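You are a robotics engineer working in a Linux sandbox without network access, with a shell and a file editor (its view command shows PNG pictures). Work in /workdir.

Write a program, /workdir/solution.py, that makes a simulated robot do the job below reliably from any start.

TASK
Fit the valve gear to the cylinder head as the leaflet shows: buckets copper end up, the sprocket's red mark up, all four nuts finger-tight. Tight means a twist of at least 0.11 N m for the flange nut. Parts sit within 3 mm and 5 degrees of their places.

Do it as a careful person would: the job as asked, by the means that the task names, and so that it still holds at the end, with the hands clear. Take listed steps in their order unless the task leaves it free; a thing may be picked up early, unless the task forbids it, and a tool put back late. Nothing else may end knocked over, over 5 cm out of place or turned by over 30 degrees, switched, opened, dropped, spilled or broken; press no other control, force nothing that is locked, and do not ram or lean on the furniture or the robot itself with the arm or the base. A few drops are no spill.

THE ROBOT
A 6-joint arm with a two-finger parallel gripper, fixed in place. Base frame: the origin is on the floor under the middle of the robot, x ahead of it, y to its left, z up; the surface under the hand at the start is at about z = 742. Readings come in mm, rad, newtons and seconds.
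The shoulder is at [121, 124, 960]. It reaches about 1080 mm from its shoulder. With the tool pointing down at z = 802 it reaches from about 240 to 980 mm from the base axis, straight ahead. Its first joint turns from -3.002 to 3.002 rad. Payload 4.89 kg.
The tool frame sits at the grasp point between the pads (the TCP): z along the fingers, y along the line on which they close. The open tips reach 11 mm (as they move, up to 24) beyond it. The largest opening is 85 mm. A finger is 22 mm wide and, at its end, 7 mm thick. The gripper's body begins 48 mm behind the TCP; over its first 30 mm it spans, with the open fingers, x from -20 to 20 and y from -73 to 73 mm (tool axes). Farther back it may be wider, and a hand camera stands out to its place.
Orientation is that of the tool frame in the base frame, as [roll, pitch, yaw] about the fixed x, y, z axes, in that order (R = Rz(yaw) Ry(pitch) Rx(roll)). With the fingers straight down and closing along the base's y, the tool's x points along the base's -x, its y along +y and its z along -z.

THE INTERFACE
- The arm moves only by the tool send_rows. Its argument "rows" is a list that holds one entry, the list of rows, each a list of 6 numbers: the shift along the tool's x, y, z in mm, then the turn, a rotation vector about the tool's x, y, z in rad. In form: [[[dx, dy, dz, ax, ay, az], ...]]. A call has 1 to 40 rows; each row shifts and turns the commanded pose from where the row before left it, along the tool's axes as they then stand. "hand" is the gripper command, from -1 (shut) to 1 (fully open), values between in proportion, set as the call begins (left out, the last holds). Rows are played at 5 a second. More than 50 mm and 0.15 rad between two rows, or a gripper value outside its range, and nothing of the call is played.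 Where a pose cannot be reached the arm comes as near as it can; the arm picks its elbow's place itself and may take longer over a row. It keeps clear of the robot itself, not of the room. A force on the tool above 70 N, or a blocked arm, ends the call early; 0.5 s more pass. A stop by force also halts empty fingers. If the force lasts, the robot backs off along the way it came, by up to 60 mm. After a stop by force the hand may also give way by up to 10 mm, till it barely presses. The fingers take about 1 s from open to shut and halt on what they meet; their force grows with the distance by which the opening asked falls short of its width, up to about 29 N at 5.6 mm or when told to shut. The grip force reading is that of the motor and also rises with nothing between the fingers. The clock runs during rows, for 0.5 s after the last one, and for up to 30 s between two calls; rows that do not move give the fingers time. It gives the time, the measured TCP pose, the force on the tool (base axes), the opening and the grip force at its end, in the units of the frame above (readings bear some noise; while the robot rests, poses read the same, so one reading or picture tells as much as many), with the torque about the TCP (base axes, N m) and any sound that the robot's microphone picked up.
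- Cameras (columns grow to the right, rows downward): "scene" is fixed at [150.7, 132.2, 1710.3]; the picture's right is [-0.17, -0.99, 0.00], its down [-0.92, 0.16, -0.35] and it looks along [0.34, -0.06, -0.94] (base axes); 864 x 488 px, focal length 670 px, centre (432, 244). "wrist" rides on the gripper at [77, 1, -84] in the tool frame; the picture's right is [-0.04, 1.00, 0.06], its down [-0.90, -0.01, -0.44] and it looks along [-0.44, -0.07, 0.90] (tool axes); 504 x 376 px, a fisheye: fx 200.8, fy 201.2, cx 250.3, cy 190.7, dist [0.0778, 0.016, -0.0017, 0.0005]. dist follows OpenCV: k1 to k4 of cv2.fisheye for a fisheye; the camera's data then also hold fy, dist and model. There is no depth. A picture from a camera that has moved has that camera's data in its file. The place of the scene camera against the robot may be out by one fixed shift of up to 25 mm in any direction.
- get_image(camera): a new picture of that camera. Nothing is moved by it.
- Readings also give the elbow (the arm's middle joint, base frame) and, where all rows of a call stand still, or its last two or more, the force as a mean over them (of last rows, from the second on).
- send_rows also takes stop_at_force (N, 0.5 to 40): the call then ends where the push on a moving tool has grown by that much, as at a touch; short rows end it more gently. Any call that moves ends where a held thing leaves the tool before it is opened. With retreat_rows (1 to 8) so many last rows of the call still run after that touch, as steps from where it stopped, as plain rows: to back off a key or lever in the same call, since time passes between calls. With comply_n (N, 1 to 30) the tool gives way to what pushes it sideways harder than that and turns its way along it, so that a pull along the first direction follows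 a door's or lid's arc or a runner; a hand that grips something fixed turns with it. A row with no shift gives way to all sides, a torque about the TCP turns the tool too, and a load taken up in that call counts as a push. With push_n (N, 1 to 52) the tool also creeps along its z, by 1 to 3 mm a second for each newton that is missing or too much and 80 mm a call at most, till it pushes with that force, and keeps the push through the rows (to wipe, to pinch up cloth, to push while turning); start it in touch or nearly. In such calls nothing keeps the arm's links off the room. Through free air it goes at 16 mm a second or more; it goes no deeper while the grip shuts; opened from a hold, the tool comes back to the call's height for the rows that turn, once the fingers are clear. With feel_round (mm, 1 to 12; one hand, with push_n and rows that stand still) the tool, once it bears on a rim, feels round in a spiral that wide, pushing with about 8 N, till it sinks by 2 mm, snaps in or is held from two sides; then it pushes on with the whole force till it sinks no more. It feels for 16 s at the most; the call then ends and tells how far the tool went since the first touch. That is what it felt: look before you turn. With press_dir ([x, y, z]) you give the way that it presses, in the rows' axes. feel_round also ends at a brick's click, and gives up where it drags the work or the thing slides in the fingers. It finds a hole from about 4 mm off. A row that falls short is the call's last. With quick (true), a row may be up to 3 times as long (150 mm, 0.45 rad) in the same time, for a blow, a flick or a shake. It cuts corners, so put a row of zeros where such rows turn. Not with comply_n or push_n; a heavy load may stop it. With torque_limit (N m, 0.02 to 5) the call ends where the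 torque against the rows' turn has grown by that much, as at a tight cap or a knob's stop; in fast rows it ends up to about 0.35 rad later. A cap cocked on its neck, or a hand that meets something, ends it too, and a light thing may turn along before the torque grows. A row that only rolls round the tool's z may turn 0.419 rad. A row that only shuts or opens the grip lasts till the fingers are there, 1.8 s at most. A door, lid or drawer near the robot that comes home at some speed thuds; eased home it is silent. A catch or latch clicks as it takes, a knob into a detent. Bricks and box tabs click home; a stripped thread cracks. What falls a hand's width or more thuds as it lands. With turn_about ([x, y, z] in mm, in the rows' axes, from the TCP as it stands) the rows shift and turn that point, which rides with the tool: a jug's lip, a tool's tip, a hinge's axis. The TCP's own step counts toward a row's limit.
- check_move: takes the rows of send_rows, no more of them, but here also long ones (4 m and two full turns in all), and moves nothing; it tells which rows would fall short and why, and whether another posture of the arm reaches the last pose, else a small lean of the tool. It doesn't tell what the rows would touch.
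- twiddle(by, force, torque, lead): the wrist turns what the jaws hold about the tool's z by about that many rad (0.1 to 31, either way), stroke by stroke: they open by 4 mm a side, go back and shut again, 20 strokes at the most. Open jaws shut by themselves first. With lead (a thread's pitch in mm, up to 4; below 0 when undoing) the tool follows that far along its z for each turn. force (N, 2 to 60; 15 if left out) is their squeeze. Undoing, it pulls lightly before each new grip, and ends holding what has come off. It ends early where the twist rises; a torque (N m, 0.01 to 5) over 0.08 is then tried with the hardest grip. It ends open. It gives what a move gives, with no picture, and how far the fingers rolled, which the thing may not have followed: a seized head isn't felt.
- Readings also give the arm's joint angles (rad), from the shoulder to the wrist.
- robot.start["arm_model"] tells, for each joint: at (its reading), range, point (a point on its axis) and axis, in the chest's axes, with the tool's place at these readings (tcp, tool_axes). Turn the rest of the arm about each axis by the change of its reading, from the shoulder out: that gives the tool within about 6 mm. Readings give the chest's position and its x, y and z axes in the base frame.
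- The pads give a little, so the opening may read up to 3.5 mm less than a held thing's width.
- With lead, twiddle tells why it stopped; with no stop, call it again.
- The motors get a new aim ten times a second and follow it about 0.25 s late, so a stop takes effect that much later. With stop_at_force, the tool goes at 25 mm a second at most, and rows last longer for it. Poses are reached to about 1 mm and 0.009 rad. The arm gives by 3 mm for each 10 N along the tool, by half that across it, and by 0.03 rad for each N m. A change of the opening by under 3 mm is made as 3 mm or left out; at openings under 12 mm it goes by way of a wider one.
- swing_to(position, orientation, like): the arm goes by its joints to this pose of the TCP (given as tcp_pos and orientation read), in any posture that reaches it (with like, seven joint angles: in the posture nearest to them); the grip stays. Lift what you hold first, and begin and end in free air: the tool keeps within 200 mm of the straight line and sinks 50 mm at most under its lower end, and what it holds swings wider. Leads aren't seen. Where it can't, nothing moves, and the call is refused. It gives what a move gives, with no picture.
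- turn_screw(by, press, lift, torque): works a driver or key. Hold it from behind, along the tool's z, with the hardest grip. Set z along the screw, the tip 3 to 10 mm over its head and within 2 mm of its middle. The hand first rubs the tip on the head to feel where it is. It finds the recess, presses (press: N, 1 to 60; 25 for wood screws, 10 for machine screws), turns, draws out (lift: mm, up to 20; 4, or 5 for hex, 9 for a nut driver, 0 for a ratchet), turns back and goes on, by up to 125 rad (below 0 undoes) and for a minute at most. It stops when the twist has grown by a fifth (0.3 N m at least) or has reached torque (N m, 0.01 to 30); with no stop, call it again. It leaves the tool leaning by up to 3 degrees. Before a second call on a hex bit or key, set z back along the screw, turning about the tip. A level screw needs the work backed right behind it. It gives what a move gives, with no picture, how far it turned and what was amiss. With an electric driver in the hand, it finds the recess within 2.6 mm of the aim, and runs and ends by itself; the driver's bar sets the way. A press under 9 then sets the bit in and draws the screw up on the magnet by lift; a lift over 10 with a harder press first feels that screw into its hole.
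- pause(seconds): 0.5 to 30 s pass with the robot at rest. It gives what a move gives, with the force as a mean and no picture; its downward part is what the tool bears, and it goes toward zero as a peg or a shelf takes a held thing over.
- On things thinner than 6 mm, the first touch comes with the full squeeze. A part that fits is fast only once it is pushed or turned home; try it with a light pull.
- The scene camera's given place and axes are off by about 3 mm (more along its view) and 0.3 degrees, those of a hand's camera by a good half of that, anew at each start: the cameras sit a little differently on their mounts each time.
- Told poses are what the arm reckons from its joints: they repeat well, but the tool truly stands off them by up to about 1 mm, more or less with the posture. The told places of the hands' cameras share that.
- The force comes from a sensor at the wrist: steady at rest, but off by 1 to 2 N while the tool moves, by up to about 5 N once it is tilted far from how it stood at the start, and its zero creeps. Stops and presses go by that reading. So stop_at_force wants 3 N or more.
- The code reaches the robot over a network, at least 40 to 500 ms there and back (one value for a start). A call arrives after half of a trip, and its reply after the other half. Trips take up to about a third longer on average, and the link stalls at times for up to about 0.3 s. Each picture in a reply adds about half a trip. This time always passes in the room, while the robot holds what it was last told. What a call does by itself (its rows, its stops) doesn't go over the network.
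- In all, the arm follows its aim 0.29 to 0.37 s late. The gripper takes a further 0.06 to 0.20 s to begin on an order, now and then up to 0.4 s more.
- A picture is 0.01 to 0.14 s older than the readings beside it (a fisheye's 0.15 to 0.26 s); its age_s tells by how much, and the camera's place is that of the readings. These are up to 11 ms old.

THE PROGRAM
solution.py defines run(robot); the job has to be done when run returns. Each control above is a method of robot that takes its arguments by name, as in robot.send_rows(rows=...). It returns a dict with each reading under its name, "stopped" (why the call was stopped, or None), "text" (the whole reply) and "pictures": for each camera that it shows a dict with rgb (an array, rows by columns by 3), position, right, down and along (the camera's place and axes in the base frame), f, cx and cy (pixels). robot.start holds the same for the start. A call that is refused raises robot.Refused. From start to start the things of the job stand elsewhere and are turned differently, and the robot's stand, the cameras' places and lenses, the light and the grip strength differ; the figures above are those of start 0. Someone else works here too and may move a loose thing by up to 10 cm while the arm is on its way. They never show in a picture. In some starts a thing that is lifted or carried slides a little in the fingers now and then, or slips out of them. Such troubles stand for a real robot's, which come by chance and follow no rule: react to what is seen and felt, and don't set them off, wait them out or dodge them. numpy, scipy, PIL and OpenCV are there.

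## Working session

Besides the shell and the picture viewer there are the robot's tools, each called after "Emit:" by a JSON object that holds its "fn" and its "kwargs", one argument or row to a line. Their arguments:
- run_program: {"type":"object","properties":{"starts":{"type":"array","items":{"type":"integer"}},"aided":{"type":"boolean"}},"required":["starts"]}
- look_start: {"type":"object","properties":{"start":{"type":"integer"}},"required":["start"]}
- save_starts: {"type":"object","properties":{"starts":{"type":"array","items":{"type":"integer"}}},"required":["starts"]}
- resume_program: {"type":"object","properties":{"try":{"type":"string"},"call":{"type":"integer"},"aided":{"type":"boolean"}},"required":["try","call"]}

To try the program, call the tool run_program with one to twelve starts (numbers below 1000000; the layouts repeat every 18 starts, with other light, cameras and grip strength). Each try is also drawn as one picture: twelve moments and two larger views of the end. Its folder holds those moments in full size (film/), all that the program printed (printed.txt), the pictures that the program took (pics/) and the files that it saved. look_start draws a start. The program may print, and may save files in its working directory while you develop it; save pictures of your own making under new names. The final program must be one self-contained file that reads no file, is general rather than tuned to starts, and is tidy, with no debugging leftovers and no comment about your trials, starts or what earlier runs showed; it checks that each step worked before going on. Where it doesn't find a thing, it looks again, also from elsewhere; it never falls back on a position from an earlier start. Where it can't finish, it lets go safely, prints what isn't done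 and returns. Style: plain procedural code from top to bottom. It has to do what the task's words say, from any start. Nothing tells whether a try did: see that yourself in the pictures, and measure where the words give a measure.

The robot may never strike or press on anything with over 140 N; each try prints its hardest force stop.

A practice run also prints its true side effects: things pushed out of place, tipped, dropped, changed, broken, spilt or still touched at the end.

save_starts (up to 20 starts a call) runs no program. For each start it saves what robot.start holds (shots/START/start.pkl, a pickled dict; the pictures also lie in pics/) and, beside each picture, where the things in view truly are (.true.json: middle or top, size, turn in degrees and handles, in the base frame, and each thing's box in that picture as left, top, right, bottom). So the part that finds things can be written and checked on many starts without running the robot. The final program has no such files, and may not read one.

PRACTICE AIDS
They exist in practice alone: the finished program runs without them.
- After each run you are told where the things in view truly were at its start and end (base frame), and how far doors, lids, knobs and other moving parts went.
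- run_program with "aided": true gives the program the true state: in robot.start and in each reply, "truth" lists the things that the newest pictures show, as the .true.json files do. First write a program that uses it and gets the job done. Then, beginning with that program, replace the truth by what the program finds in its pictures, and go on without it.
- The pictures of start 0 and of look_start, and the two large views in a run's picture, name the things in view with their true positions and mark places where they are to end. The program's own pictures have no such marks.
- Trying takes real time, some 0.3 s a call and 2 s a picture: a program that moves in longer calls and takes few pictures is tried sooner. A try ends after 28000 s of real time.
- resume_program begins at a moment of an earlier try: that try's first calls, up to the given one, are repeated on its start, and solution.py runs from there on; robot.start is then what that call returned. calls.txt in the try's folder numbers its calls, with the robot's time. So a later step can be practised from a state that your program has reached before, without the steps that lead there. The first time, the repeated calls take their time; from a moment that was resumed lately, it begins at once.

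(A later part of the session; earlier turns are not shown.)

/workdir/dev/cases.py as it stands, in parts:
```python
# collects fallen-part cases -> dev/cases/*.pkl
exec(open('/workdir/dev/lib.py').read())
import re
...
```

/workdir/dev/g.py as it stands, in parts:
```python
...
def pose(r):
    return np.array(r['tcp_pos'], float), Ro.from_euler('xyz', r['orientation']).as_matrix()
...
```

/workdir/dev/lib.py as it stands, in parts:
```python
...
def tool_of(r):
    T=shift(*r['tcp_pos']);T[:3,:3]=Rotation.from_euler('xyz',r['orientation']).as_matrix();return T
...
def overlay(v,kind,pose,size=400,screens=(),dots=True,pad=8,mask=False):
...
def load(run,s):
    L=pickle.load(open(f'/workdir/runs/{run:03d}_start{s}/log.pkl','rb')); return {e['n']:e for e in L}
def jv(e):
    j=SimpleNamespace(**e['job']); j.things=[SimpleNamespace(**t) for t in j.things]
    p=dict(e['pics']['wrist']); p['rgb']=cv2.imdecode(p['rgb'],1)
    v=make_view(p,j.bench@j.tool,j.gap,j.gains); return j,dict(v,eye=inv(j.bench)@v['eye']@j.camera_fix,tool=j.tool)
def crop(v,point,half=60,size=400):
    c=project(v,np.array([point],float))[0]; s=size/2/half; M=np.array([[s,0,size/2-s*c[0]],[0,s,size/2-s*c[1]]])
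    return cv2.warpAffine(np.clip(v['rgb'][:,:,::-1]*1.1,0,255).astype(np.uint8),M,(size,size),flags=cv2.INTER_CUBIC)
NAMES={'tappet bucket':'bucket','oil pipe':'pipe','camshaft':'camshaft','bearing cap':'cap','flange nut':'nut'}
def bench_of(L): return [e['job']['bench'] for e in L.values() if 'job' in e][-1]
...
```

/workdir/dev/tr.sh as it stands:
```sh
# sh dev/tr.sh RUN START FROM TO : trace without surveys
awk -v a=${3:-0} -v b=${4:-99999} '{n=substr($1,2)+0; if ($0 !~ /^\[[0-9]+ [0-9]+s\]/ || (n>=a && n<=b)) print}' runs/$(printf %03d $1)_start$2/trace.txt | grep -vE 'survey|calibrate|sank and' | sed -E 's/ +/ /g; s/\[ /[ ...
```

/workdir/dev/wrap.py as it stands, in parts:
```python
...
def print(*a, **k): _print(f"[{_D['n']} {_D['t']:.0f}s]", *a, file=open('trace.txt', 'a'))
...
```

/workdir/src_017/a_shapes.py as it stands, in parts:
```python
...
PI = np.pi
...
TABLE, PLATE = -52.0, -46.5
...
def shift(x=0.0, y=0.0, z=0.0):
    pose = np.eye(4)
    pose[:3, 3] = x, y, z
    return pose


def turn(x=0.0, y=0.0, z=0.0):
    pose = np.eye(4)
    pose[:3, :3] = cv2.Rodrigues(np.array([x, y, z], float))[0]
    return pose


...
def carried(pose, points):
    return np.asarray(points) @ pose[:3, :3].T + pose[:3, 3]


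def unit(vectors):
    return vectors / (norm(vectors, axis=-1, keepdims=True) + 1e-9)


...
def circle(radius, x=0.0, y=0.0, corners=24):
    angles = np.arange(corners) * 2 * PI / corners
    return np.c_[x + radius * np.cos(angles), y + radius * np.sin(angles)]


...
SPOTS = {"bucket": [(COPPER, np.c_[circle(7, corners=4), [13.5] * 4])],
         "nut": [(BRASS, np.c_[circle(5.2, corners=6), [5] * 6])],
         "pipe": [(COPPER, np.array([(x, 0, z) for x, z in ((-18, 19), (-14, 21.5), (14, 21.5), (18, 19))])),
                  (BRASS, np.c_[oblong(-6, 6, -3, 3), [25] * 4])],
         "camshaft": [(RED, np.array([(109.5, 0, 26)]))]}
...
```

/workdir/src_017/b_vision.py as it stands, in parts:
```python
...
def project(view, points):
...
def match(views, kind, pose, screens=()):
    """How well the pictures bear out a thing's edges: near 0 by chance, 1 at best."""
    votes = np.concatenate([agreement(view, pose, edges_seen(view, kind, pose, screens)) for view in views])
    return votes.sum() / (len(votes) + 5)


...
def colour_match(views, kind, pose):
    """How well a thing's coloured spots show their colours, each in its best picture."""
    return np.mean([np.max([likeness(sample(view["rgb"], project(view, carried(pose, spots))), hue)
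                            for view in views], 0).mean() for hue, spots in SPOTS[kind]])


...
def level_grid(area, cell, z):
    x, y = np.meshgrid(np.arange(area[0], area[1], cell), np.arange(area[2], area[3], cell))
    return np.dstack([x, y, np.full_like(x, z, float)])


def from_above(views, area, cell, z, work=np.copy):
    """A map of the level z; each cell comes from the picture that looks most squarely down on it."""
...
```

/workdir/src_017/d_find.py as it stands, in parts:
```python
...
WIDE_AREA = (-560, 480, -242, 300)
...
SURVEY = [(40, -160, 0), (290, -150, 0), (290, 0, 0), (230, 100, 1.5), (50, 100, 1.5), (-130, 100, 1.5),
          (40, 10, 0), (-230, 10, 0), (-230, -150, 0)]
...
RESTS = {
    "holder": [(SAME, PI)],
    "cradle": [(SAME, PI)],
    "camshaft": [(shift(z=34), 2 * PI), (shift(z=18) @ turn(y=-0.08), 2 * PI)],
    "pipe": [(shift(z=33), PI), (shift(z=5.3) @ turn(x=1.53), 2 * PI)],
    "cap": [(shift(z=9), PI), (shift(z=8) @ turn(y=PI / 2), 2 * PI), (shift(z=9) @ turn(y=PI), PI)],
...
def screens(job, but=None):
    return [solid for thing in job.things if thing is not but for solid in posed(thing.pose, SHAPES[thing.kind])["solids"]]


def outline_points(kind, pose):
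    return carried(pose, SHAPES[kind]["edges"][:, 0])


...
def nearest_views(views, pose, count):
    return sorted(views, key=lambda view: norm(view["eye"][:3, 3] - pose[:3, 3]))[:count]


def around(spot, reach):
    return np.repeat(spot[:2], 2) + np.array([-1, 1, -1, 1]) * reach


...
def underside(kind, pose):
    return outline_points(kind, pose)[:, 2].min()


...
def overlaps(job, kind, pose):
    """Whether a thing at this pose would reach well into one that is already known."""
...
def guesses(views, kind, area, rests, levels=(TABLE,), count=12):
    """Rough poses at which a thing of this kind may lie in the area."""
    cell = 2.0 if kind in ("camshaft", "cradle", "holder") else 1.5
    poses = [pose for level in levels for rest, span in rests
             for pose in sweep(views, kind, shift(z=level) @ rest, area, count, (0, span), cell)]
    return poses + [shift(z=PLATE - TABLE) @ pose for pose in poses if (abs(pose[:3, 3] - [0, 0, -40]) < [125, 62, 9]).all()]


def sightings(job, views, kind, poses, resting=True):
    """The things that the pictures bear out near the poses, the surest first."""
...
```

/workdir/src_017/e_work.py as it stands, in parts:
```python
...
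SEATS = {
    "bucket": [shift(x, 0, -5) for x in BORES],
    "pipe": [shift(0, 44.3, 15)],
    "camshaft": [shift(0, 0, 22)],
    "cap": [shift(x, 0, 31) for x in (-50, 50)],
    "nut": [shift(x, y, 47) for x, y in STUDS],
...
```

```bash
cd /workdir && cat > dev/q.py <<'E'
exec(open('/workdir/dev/lib.py').read())
import warnings; warnings.simplefilter('ignore')
def changed_spots(job, views):
    then, now = [np.log(cv2.GaussianBlur(from_above(some, WIDE_AREA, 3, TABLE + 8), (0, 0), 0.8) + 20)
                 for some in (job.first_views, views[:len(SURVEY)])]
    ground = cv2.medianBlur((40 * now).astype(np.uint8), 21) / np.float32(40)
    change = np.minimum(abs(now - then - cv2.blur(now - then, (31, 31))).max(2), abs(now - ground).max(2))
    grid = level_grid(WIDE_AREA, 3, TABLE + 8)
    for thing in job.things:
        if thing.kind in SEATS:
            view = nearest_views(views[:len(SURVEY)], thing.pose, 1)[0]
    blanks=[]
    for view in views[:9]:
        free=np.ones(view['clear'].shape,np.float32)
        for thing in job.things:
            if thing.kind in SEATS:
                for x,y in project(view,outline_points(thing.kind,thing.pose)).astype(int): cv2.circle(free,(int(x),int(y)),3,0,-1)
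        blanks.append(dict(view,rgb=free))
    change = cv2.GaussianBlur(change*from_above(blanks,WIDE_AREA,3,TABLE+8), (0, 0), 2)
    peaks = (change == cv2.dilate(change, np.ones((15, 15)))) & (change > 0.05)
    o=np.argsort(-change[peaks])
    return level_grid(WIDE_AREA, 3, TABLE)[peaks][o][:24], change[peaks][o], change, now
ims=[]
for f in sorted(glob.glob('dev/cases/*.pkl')):
    c=pickle.load(open(f,'rb')); job,_=jv(c['now'][0]); part=job.part
    job.things=[t for t in job.things if norm(t.pose-part.pose)>1e-6]
    job.first_views=[jv(e)[1] for e in c['first']]; V=[jv(e)[1] for e in c['now'][:9]]
    S,val,ch,now=changed_spots(job,V); t=c['true']
    print(c['run'],c['s'],c['n'],c['kind'],t and t[0].round(),t and [(i,round(float(val[i]),2),round(norm(p[:2]-t[0][:2]))) for i,p in enumerate(S) if norm(p[:2]-t[0][:2])<35][:1],[(*p[:2].astype(int).tolist(),round(float(v),2)) for p,v in zip(S,val) if not t or norm(p[:2]-t[0][:2])>35][:3])
E
python3 dev/q.py | sed -E 's/ +/ /g; s/\[ /[/g; s/\. / /g; s/\.\]/]/g; s/, /,/g'
```

```text
15 43 50 bucket [-171 22 -39] [(0,0.37,7)] [(-425,232,0.11),(-464,277,0.1),(-542,-242,0.09)]
15 48 158 bucket [161 -90 -38] [(0,0.27,1)] [(-266,-167,0.16),(-434,-65,0.13),(-161,4,0.12)]
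15 48 274 bucket [393 -96 -34] [(0,0.85,8)] [(406,16,0.2),(-56,19,0.19),(-59,-23,0.16)]
15 48 400 bucket [122 -176 -38] [(0,0.34,2)] [(406,16,0.19),(-56,19,0.19),(-59,-23,0.17)]
15 48 680 cap None None [(133,49,0.32),(-50,22,0.29),(34,22,0.28)]
15 48 83 bucket [-166 -19 -38] [(0,0.22,12)] [(-266,-167,0.15),(-434,-62,0.13),(-263,-122,0.11)]
16 36 262 pipe [-339 35 -46] [(0,0.41,22)] [(25,-2,0.31),(82,-2,0.26),(-197,-143,0.21)]
16 36 470 cap [128 -101 -44] [(0,0.41,18)] [(37,22,0.36),(-47,22,0.3),(-62,-32,0.26)]
16 36 51 bucket [-108 -115 -38] [(0,0.3,19)] [(442,298,0.18),(-455,298,0.15),(478,-71,0.13)]
16 36 587 nut [281 -141 -43] [(10,0.27,2)] [(55,250,0.61),(235,181,0.41),(220,235,0.39)]
16 36 657 nut [-95 -111 -44] [(11,0.28,3)] [(55,250,0.61),(235,181,0.41),(220,235,0.38)]
16 37 308 pipe [-136 -105 -46] [(0,0.34,20)] [(22,-2,0.31),(79,-2,0.24),(-197,-146,0.21)]
16 37 48 bucket [-305 -32 -38] [(0,0.27,15)] [(-362,262,0.18),(469,244,0.17),(-470,280,0.16)]
16 37 716 nut [690 -1066 -787] [] [(-71,-158,0.36),(-197,-146,0.21),(31,22,0.2)]
16 37 787 nut [33 20 8] [(0,0.39,3)] [(-71,-161,0.35),(460,253,0.28),(-197,-146,0.19)]
16 42 51 bucket [-361 254 -39] [(0,0.21,28)] [(-440,265,0.1),(-212,-32,0.09),(-350,-32,0.06)]
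16 44 48 bucket [71 -125 -38] [(0,0.53,6)] [(-17,-71,0.21),(-26,-101,0.14),(442,214,0.1)]
16 49 245 pipe [-126 -365 -759] [] [(25,-2,0.29),(82,-2,0.21),(-59,16,0.2)]
16 49 48 bucket [-57 74 -39] [(0,0.59,2)] [(-188,-113,0.11),(439,-77,0.11),(142,256,0.11)]
16 53 186 pipe [60 108 -46] [(0,0.4,21)] [(22,-2,0.27),(-377,298,0.23),(79,-2,0.23)]
16 53 367 cap [120 -93 -43] [(0,0.56,20)] [(-71,-161,0.38),(25,-164,0.29),(34,22,0.22)]
16 53 52 bucket [-282 -118 -37] [(0,0.42,6)] [(-371,298,0.14),(-224,-125,0.13),(97,55,0.13)]
16 53 522 nut [1 13 8] [(0,0.56,7)] [(-71,-161,0.4),(25,-164,0.3),(-377,298,0.2)]
17 100 168 pipe [-197 -99 -46] [(0,0.43,22)] [(-197,-146,0.29),(22,-2,0.28),(82,-2,0.25)]
17 100 227 pipe [-174 -145 -40] [(0,0.33,23)] [(22,-2,0.29),(82,-2,0.25),(-212,-146,0.19)]
17 101 98 bucket None None [(-59,-23,0.12),(436,-68,0.09),(-56,16,0.09)]
17 104 207 cap [179 -152 -44] [(0,0.28,16)] [(-17,-191,0.17),(37,-29,0.14),(-188,-143,0.14)]
17 104 390 nut [235 -146 -45] [(0,0.35,3)] [(-17,-191,0.17),(-359,277,0.15),(-206,-143,0.15)]
17 105 83 bucket [-182 21 -39] [(0,0.7,1)] [(-59,-20,0.21),(97,58,0.16),(19,-11,0.14)]
17 107 123 bucket [-138 -80 -40] [(0,0.39,4)] [(-56,16,0.16),(-56,-23,0.14),(424,-41,0.12)]
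17 107 292 cap [198 -17 -43] [(1,0.26,10)] [(-71,-158,0.41),(34,22,0.21),(34,-155,0.21)]
17 107 427 nut [175 101 -44] [(1,0.28,2)] [(-71,-158,0.41),(34,22,0.22),(34,-155,0.2)]
```

```bash
cd /workdir && sed -i '/^ims=\[\]/,$d' dev/q.py && cat >> dev/q.py <<'E'
c=pickle.load(open('dev/cases/16_36_657.pkl','rb')); job,_=jv(c['now'][0])
A=[np.clip(from_above([jv(e)[1] for e in X],WIDE_AREA,1.3,TABLE+8)[::-1,:,::-1]*1.1,0,255).astype(np.uint8) for X in (c['first'],c['now'][:9])]
g=c['groups'][1]; B=np.hstack([crop(jv(e)[1],g[1],50,200) for e in g[0]])
cv2.imwrite('v/a.png',np.vstack(A+[B[:,:A[0].shape[1]]]))
E
python3 dev/q.py; sh dev/tr.sh 16 36 560 1000 | grep -v held_now | cut -c1-150; grep -a survey runs/016_start36/trace.txt | head -1 | tr '|' '\n' | grep nut
```

```text
[565] pick cap at [-270.8 21.7 -43.3] held [-0.29 -0.04 22.86] gap 16.0
[573] press cap True 0.8
[575] plan nut direct True cost 3 w 13.8 take [273.5 -63.9 -23 0 0 -0.8] give [-50 -24 75.5 0 0 -0] room 20.0
[583] pick nut at [273.7 -63.9 -44.6] held [-0.46 -0.1 20.83] gap 13.2
[587] Trying again: TEST DROP nut [135 -47]
[631] examine nut [-0.6 46.7 24.9] [20.7 4 0.4] -> nothing
[631] examine TRUE [151.7 2.9 -44.6] 0
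[643] examine nut [149.2 3.2 -36] [-2.4 -17 -0.5] -> [150.7 6.4 -31.8] [-12.7 -3.4 0.9] 0.60
[643] examine TRUE [151.7 2.9 -44.6] 0
[644] plan nut direct True cost 29 w 13.8 take [103.2 -152 -23.3 0 0 -0.8] give [-50 -24 75.5 0 0 -0] room 20.0
[653] pick nut at [103.2 -151.3 -44.8] held [-0.73 0 21.69] gap 13.2
[657] Trying again: TEST DROP nut [46 -104]
[719] examine nut [-0.6 46.8 25] [19.7 -6 -2] -> nothing
[719] examine TRUE [151.7 2.9 -44.6] 0
[731] examine nut [151.1 6.4 -33.4] [-12.8 0.8 1.5] -> [150.7 6.9 -32.7] [-13.3 -5.4 0.4] 0.59
[731] examine TRUE [151.7 2.9 -44.6] 0
[732] plan nut direct True cost 21 w 13.8 take [151.4 3.8 -23.4 0 0 -1.8] give [-50 -24 75.5 0 0 0] room 1.7
[740] pick nut at [151.9 3.8 -44.9] held [-0.62 0 20.95] gap 14.8
[751] stop: twiddle the twist at the wrist rose to the torque asked for F [0.8, 0.0, 0.4] gap 20.0
[755] press nut True 0.8
[798] examine nut [-0.3 46.7 24.8] [18.2 -2.8 -1.6] -> nothing
[798] examine TRUE [-50.1 -24.1 47.2] 0
[810] examine nut [-2.4 42.6 46.2] [165.6 75.3 79.3] -> nothing
[810] examine TRUE [-50.1 -24.1 47.2] 0
[812] plan nut direct False cost 16 w 15 take [21.6 -115.7 -24.2 -0.4 0 -0] give [226 -24 -24.4 -0.3 0.3 -0.8] room 3.2
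[820] pick nut at [21.2 -123.7 -44.7] held [1.47 0.08 22.48] gap 13.2
[839] examine nut [220 -30 -45] [0 0 45] -> [220.1 -29.7 -44.6] [-1.6 0 45] 0.93
[839] examine TRUE [219.8 -30 -44.5] 0
[881] examine nut [0.7 47.4 23.5] [19.4 -0.9 -1] -> nothing
[881] examine TRUE [-50.1 -24.1 47.2] 0
[882] plan nut direct True cost 3 w 13.8 take [219.6 -29.8 -23.2 0 0 -0.8] give [-50 24 75.5 0 0 -0] room 20.0
[890] pick nut at [219.9 -29.5 -44.7] held [0.36 -0.08 22.58] gap 12.8
[900] stop: twiddle the twist at the wrist rose to the torque asked for F [1.5, 1.6, 0.6] gap 20.5
[904] press nut True 0.6
[935] Trying again: no nut is to be seen
[979] examine nut [0.7 47.2 23.8] [20.4 1 -0.9] -> nothing
[979] examine TRUE [-49.3 24 47.1] 0
[979] Trying again: no nut is to be seen
 nut [273. -64. -45.] 1.0 0.88 
 nut [151.   3. -45.] 1.0 0.85 
 nut [ 103. -152.  -45.] 1.0 0.83 
 nut [  24. -122.  -45.] 1.0 0.78
```

View /workdir/v/a.png

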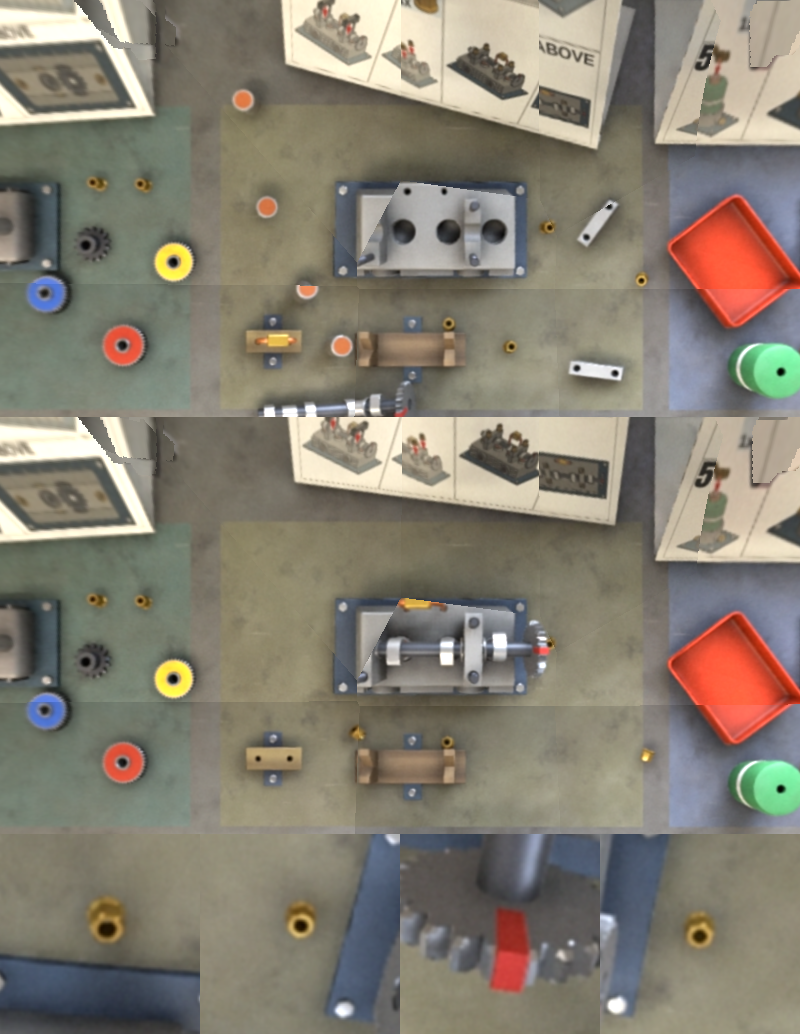

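```bash
cd /workdir && cat > dev/q2.py <<'E'
exec(open('/workdir/dev/lib.py').read())
for d in sorted(glob.glob('runs/01[3-6]_start*')):
    run=int(d[5:8]); s=int(d.split('start')[1]); L=load(run,s); B=inv(bench_of(L)); last={}; T=None
    for n,e in L.items():
        r=e['reply']
        if 'tcp_pos' in r: T=B@tool_of(r)
        tr=r.get('truth') or []
        for t in tr:
            if t['name'] in NAMES or 'pillar' in t['name'] or sum(u['name']==t['name'] for u in tr)>1: continue
            p=carried(B,t['centre'])
            if t['name'] in last and norm(p-last[t['name']][1])>2: print(run,s,t['name'],last[t['name']][0],n,last[t['name']][1].round(),p.round(),'tool',T[:3,3].round(),T[:3,2].round(2),T[:3,0].round(2))
            last[t['name']]=(n,p)
E
python3 dev/q2.py | head -30 | sed -E 's/ +/ /g; s/\[ /[/g; s/\. / /g; s/\.\]/]/g'
```

```text
14 10 valve gear leaflet 174 214 [1 220 82] [1 222 82] tool [75 -1 55] [-0 0 -1] [-1 -0 0]
14 10 scrap tray 318 319 [349 -11 -36] [350 -8 -36] tool [261 -82 -27] [0.02 -0.52 -0.85] [-0 0.85 -0.52]
15 48 scrap tray 273 274 [366 -56 -36] [369 -55 -36] tool [213 25 130] [0 -0.8 -0.59] [-0.34 -0.56 0.76]
15 52 valve gear leaflet 262 263 [-10 230 81] [-13 233 81] tool [246 176 -27] [-0.01 0 -1 ] [0.79 -0.62 -0.01]
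16 36 valve gear leaflet 486 492 [39 254 81] [44 283 81] tool [248 250 208] [0 0 -1] [0.97 0.23 0 ]
16 37 large yellow gear 217 218 [-324 -71 -45] [-323 -73 -45] tool [-302 -43 -21] [-0.15 0.54 -0.83] [0.22 -0.8 -0.56]
16 42 gearbox leaflet 169 170 [-588 280 81] [-588 282 81] tool [-348 244 40] [-0.59 0.4 -0.7 ] [0.58 -0.4 -0.71]
16 42 gearbox leaflet 460 461 [-588 285 81] [-590 287 81] tool [-349 241 22] [-0.53 0.48 -0.7 ] [0.62 -0.35 -0.71]
```

```bash
cd /workdir && cat > dev/t16.py <<'E'
exec(open('/workdir/dev/lib.py').read())
import warnings; warnings.simplefilter('ignore')
def tumbles(kind):
    poses = [turn(*tilt) @ rest for rest, _ in RESTS[kind] for tilt in circle(0.4, corners=6)]
    return RESTS[kind] + [(shift(z=-underside(kind, pose)) @ pose, 2 * PI) for pose in poses]
def wide(job,views,kind,spot):
    levels=[TABLE,TABLE+11]+[0,8.5,22,40]*bool((abs(spot[:2])<[120,75]).all())
    poses=guesses(views,kind,around(spot,28),tumbles(kind),levels,2); t1=time.time()
    poses=[p for p in poses if not overlaps(job,kind,p)]
    poses=sorted(poses,key=lambda p:-match(views,kind,p)-(0.3*colour_match(views,kind,p) if kind in SPOTS else 0))[:25]
    return sightings(job,views,kind,poses,False),t1
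for f in sorted(glob.glob('dev/cases/*.pkl'))[int(sys.argv[1])::2]:
    c=pickle.load(open(f,'rb')); kind=c['kind']; G=c['groups'] or [(c['now'][:15],c['true'][0],'')]
    for E,p,res in G:
        if p[2]<-100: continue
        job,_=jv(E[-1]); V=nearest_views([jv(e)[1] for e in E],shift(*p),4)
        job.things=[t for t in job.things if norm(t.pose-job.part.pose)>1e-6]
        t0=time.time(); R,t1=wide(job,V,kind,p+[8,-8,0]); t=c['true']; ist=t and norm(t[0]-p)<30
        print(c['run'],c['s'],c['n'],kind,'TRUE' if ist else 'false',(t[0].round(),t[1]) if ist else p.round(),'old',res[-4:],[(r.pose[:3,3].round(),round(np.degrees(np.arccos(r.pose[2,2]))),round(r.score,2)) for r in R[:2]],f'{t1-t0:.0f}+{time.time()-t1:.0f}s')
E
cat > dev/f.sh <<'E'
sed -E 's/array//g; s/np.float(64|32)//g; s/ +/ /g; s/\[ /[/g; s/\., /,/g; s/\. / /g; s/\.\]/]/g; s/[()]//g; s/, /,/g'
E
(python3 dev/t16.py 0 > /tmp/a0 & python3 dev/t16.py 1 > /tmp/a1; wait); sort -k5,5 -k4,4 /tmp/a0 /tmp/a1 | sh dev/f.sh
```

```text
15 43 50 bucket TRUE [-171,22,-39],90 old 0.80 [[-170,23,-38],89,0.79] 1+1s
15 48 158 bucket TRUE [161,-90,-38],90 old 0.84 [[160,-89,-39],89,0.84] 1+1s
15 48 274 bucket TRUE [393,-96,-34],90 old 0.72 [[393,-96,-34],89,0.73] 1+2s
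15 48 400 bucket TRUE [122,-176,-38],90 old 0.81 [[122,-176,-39],91,0.82] 1+1s
15 48 83 bucket TRUE [-166,-19,-38],180 old 0.73 [[-167,-19,-39],179,0.74] 1+1s
16 36 51 bucket TRUE [-108,-115,-38],180 old 0.79 [[-109,-115,-39],179,0.79] 1+1s
16 37 48 bucket TRUE [-305,-32,-38],180 old 0.70 [[-305,-33,-38],180,0.7] 1+1s
16 42 51 bucket TRUE [-361,254,-39],90 old 0.55 [[-362,255,-43],91,0.59] 1+1s
16 44 48 bucket TRUE [71,-125,-38],90 old 0.73 [[71,-125,-39],93,0.75,[74,-131,-29],102,0.42] 1+1s
16 49 48 bucket TRUE [-57,74,-39],90 old 0.63 [[-57,74,-40],89,0.63] 3+2s
16 53 52 bucket TRUE [-282,-118,-37],0 old 0.96 [[-282,-119,-38],1,0.96] 1+1s
17 105 83 bucket TRUE [-182,21,-39],-1 old 0.85 [[-182,21,-39],89,0.85] 1+1s
17 107 123 bucket TRUE [-138,-80,-40],-1 old 0.84 [[-138,-79,-39],90,0.84] 1+1s
16 36 470 cap TRUE [128,-101,-44],90 old 0.88 [[128,-102,-44],90,0.88] 2+2s
16 53 367 cap TRUE [120,-93,-43],90 old 0.95 [[120,-94,-43],90,0.95] 2+2s
17 104 207 cap TRUE [179,-152,-44],-1 old 0.87 [[179,-152,-44],90,0.87] 2+2s
17 107 292 cap TRUE [198,-17,-43],-1 old 1.05 [[198,-17,-43],0,1.05] 2+2s
16 37 787 nut TRUE [33,20,8],98 old hing [[38,21,13],108,0.66] 2+2s
16 53 522 nut TRUE [1,13,8],0 old 0.87 [[2,13,7],1,0.87] 2+2s
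17 104 390 nut TRUE [235,-146,-45],-1 old 0.97 [[235,-146,-45],1,0.98] 1+1s
17 107 427 nut TRUE [175,101,-44],-1 old 0.80 [[175,101,-44],96,0.79] 1+1s
16 36 262 pipe TRUE [-339,35,-46],86 old 1.06 [[-340,35,-47],86,1.06,[-327,32,-33],53,0.55] 2+2s
16 37 308 pipe TRUE [-136,-105,-46],86 old 1.03 [[-137,-105,-47],86,1.03] 2+2s
16 53 186 pipe TRUE [60,108,-46],86 old 1.00 [[61,107,-46],86,1.0,[53,119,-33],49,0.54] 2+2s
17 100 168 pipe TRUE [-197,-99,-46],-1 old 1.00 [[-197,-99,-46],88,1.0] 2+2s
17 100 227 pipe TRUE [-174,-145,-40],-1 old [] 1+1s
15 48 274 bucket false [-433 277 -38] old hing [] 1+0s
16 36 51 bucket false [320 -22 -38] old hing [] 1+1s
16 42 51 bucket false [-389 261 -26] old hing [] 1+0s
16 42 51 bucket false [-424 281 -28] old hing [] 1+0s
16 44 48 bucket false [418 214 -22] old hing [] 1+0s
16 44 48 bucket false [73 1 7] old hing [] 4+2s
17 101 98 bucket false [74 0 6] old hing [] 4+2s
15 48 680 cap false [143 63 -43] old 1.03 [[143,63,-42],179,0.97] 2+2s
16 36 470 cap false [247 251 -43] old hing [] 2+2s
16 36 587 nut false [-1 47 25] old hing [[12,48,12],70,0.51] 2+2s
16 36 587 nut false [149 3 -36] old 0.60 [] 1+1s
16 36 657 nut false [-1 47 25] old hing [[11,50,10],75,0.53] 2+1s
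16 36 657 nut false [151 6 -33] old 0.59 [] 1+1s
16 37 716 nut false [-26 57 -45] old hing [] 2+2s
16 37 716 nut false [-3 42 46] old hing [] 2+2s
16 37 787 nut false [-37 58 -46] old hing [] 2+2s
16 53 522 nut false [-0 50 17] old hing [[2,13,7],2,0.87] 2+2s
16 37 308 pipe false [-169 -129 -19] old hing [[-138,-106,-42],94,0.94] 2+1s
```

```bash
cd /workdir && cat > dev/q2.py <<'E'
exec(open('/workdir/dev/t16.py').read().split('for f in sorted')[0])
def overlaps(job, kind, pose):
    points = outline_points(kind, pose)[::5]
    core = points + 3 * unit(points.mean(0) - points)
    core = core[core[:, 2] >= np.median(core[:, 2])]
    inside = [(core @ planes[:, :3].T < planes[:, 3] + 1).all(1) for planes in screens(job)]
    return np.any(inside, 0).mean() > 0.25
rows=[]
for f,gi in (('16_37_787',1),('17_100_227',0),('16_53_522',1)):
    c=pickle.load(open(f'dev/cases/{f}.pkl','rb')); kind=c['kind']; E,p,res=(c['groups'] or [(c['now'][:15],c['true'][0],'')])[gi]
    job,_=jv(E[-1]); V=nearest_views([jv(e)[1] for e in E],shift(*p),4)
    job.things=[t for t in job.things if norm(t.pose-job.part.pose)>1e-6]
    R,_=wide(job,V,kind,p); print([(r.pose[:3,3].round(),r.pose[:3,2].round(2),round(r.score,2)) for r in R[:3]])
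    rows.append(np.hstack([overlay(v,kind,R[0].pose,300,screens(job),pad=18) if R else crop(v,p,50,300) for v in V]))
cv2.imwrite('v/a.png',np.vstack(rows))
E
python3 dev/q2.py | sh dev/f.sh
```

```text
[]
[[-174,-145,-41],[0.64,-0.77,-0.04],0.91,[-185,-134,-37],[0.62,-0.77,-0.15],0.51]
[[2,13,7],[-0.02,-0 ,1 ],0.88]
```

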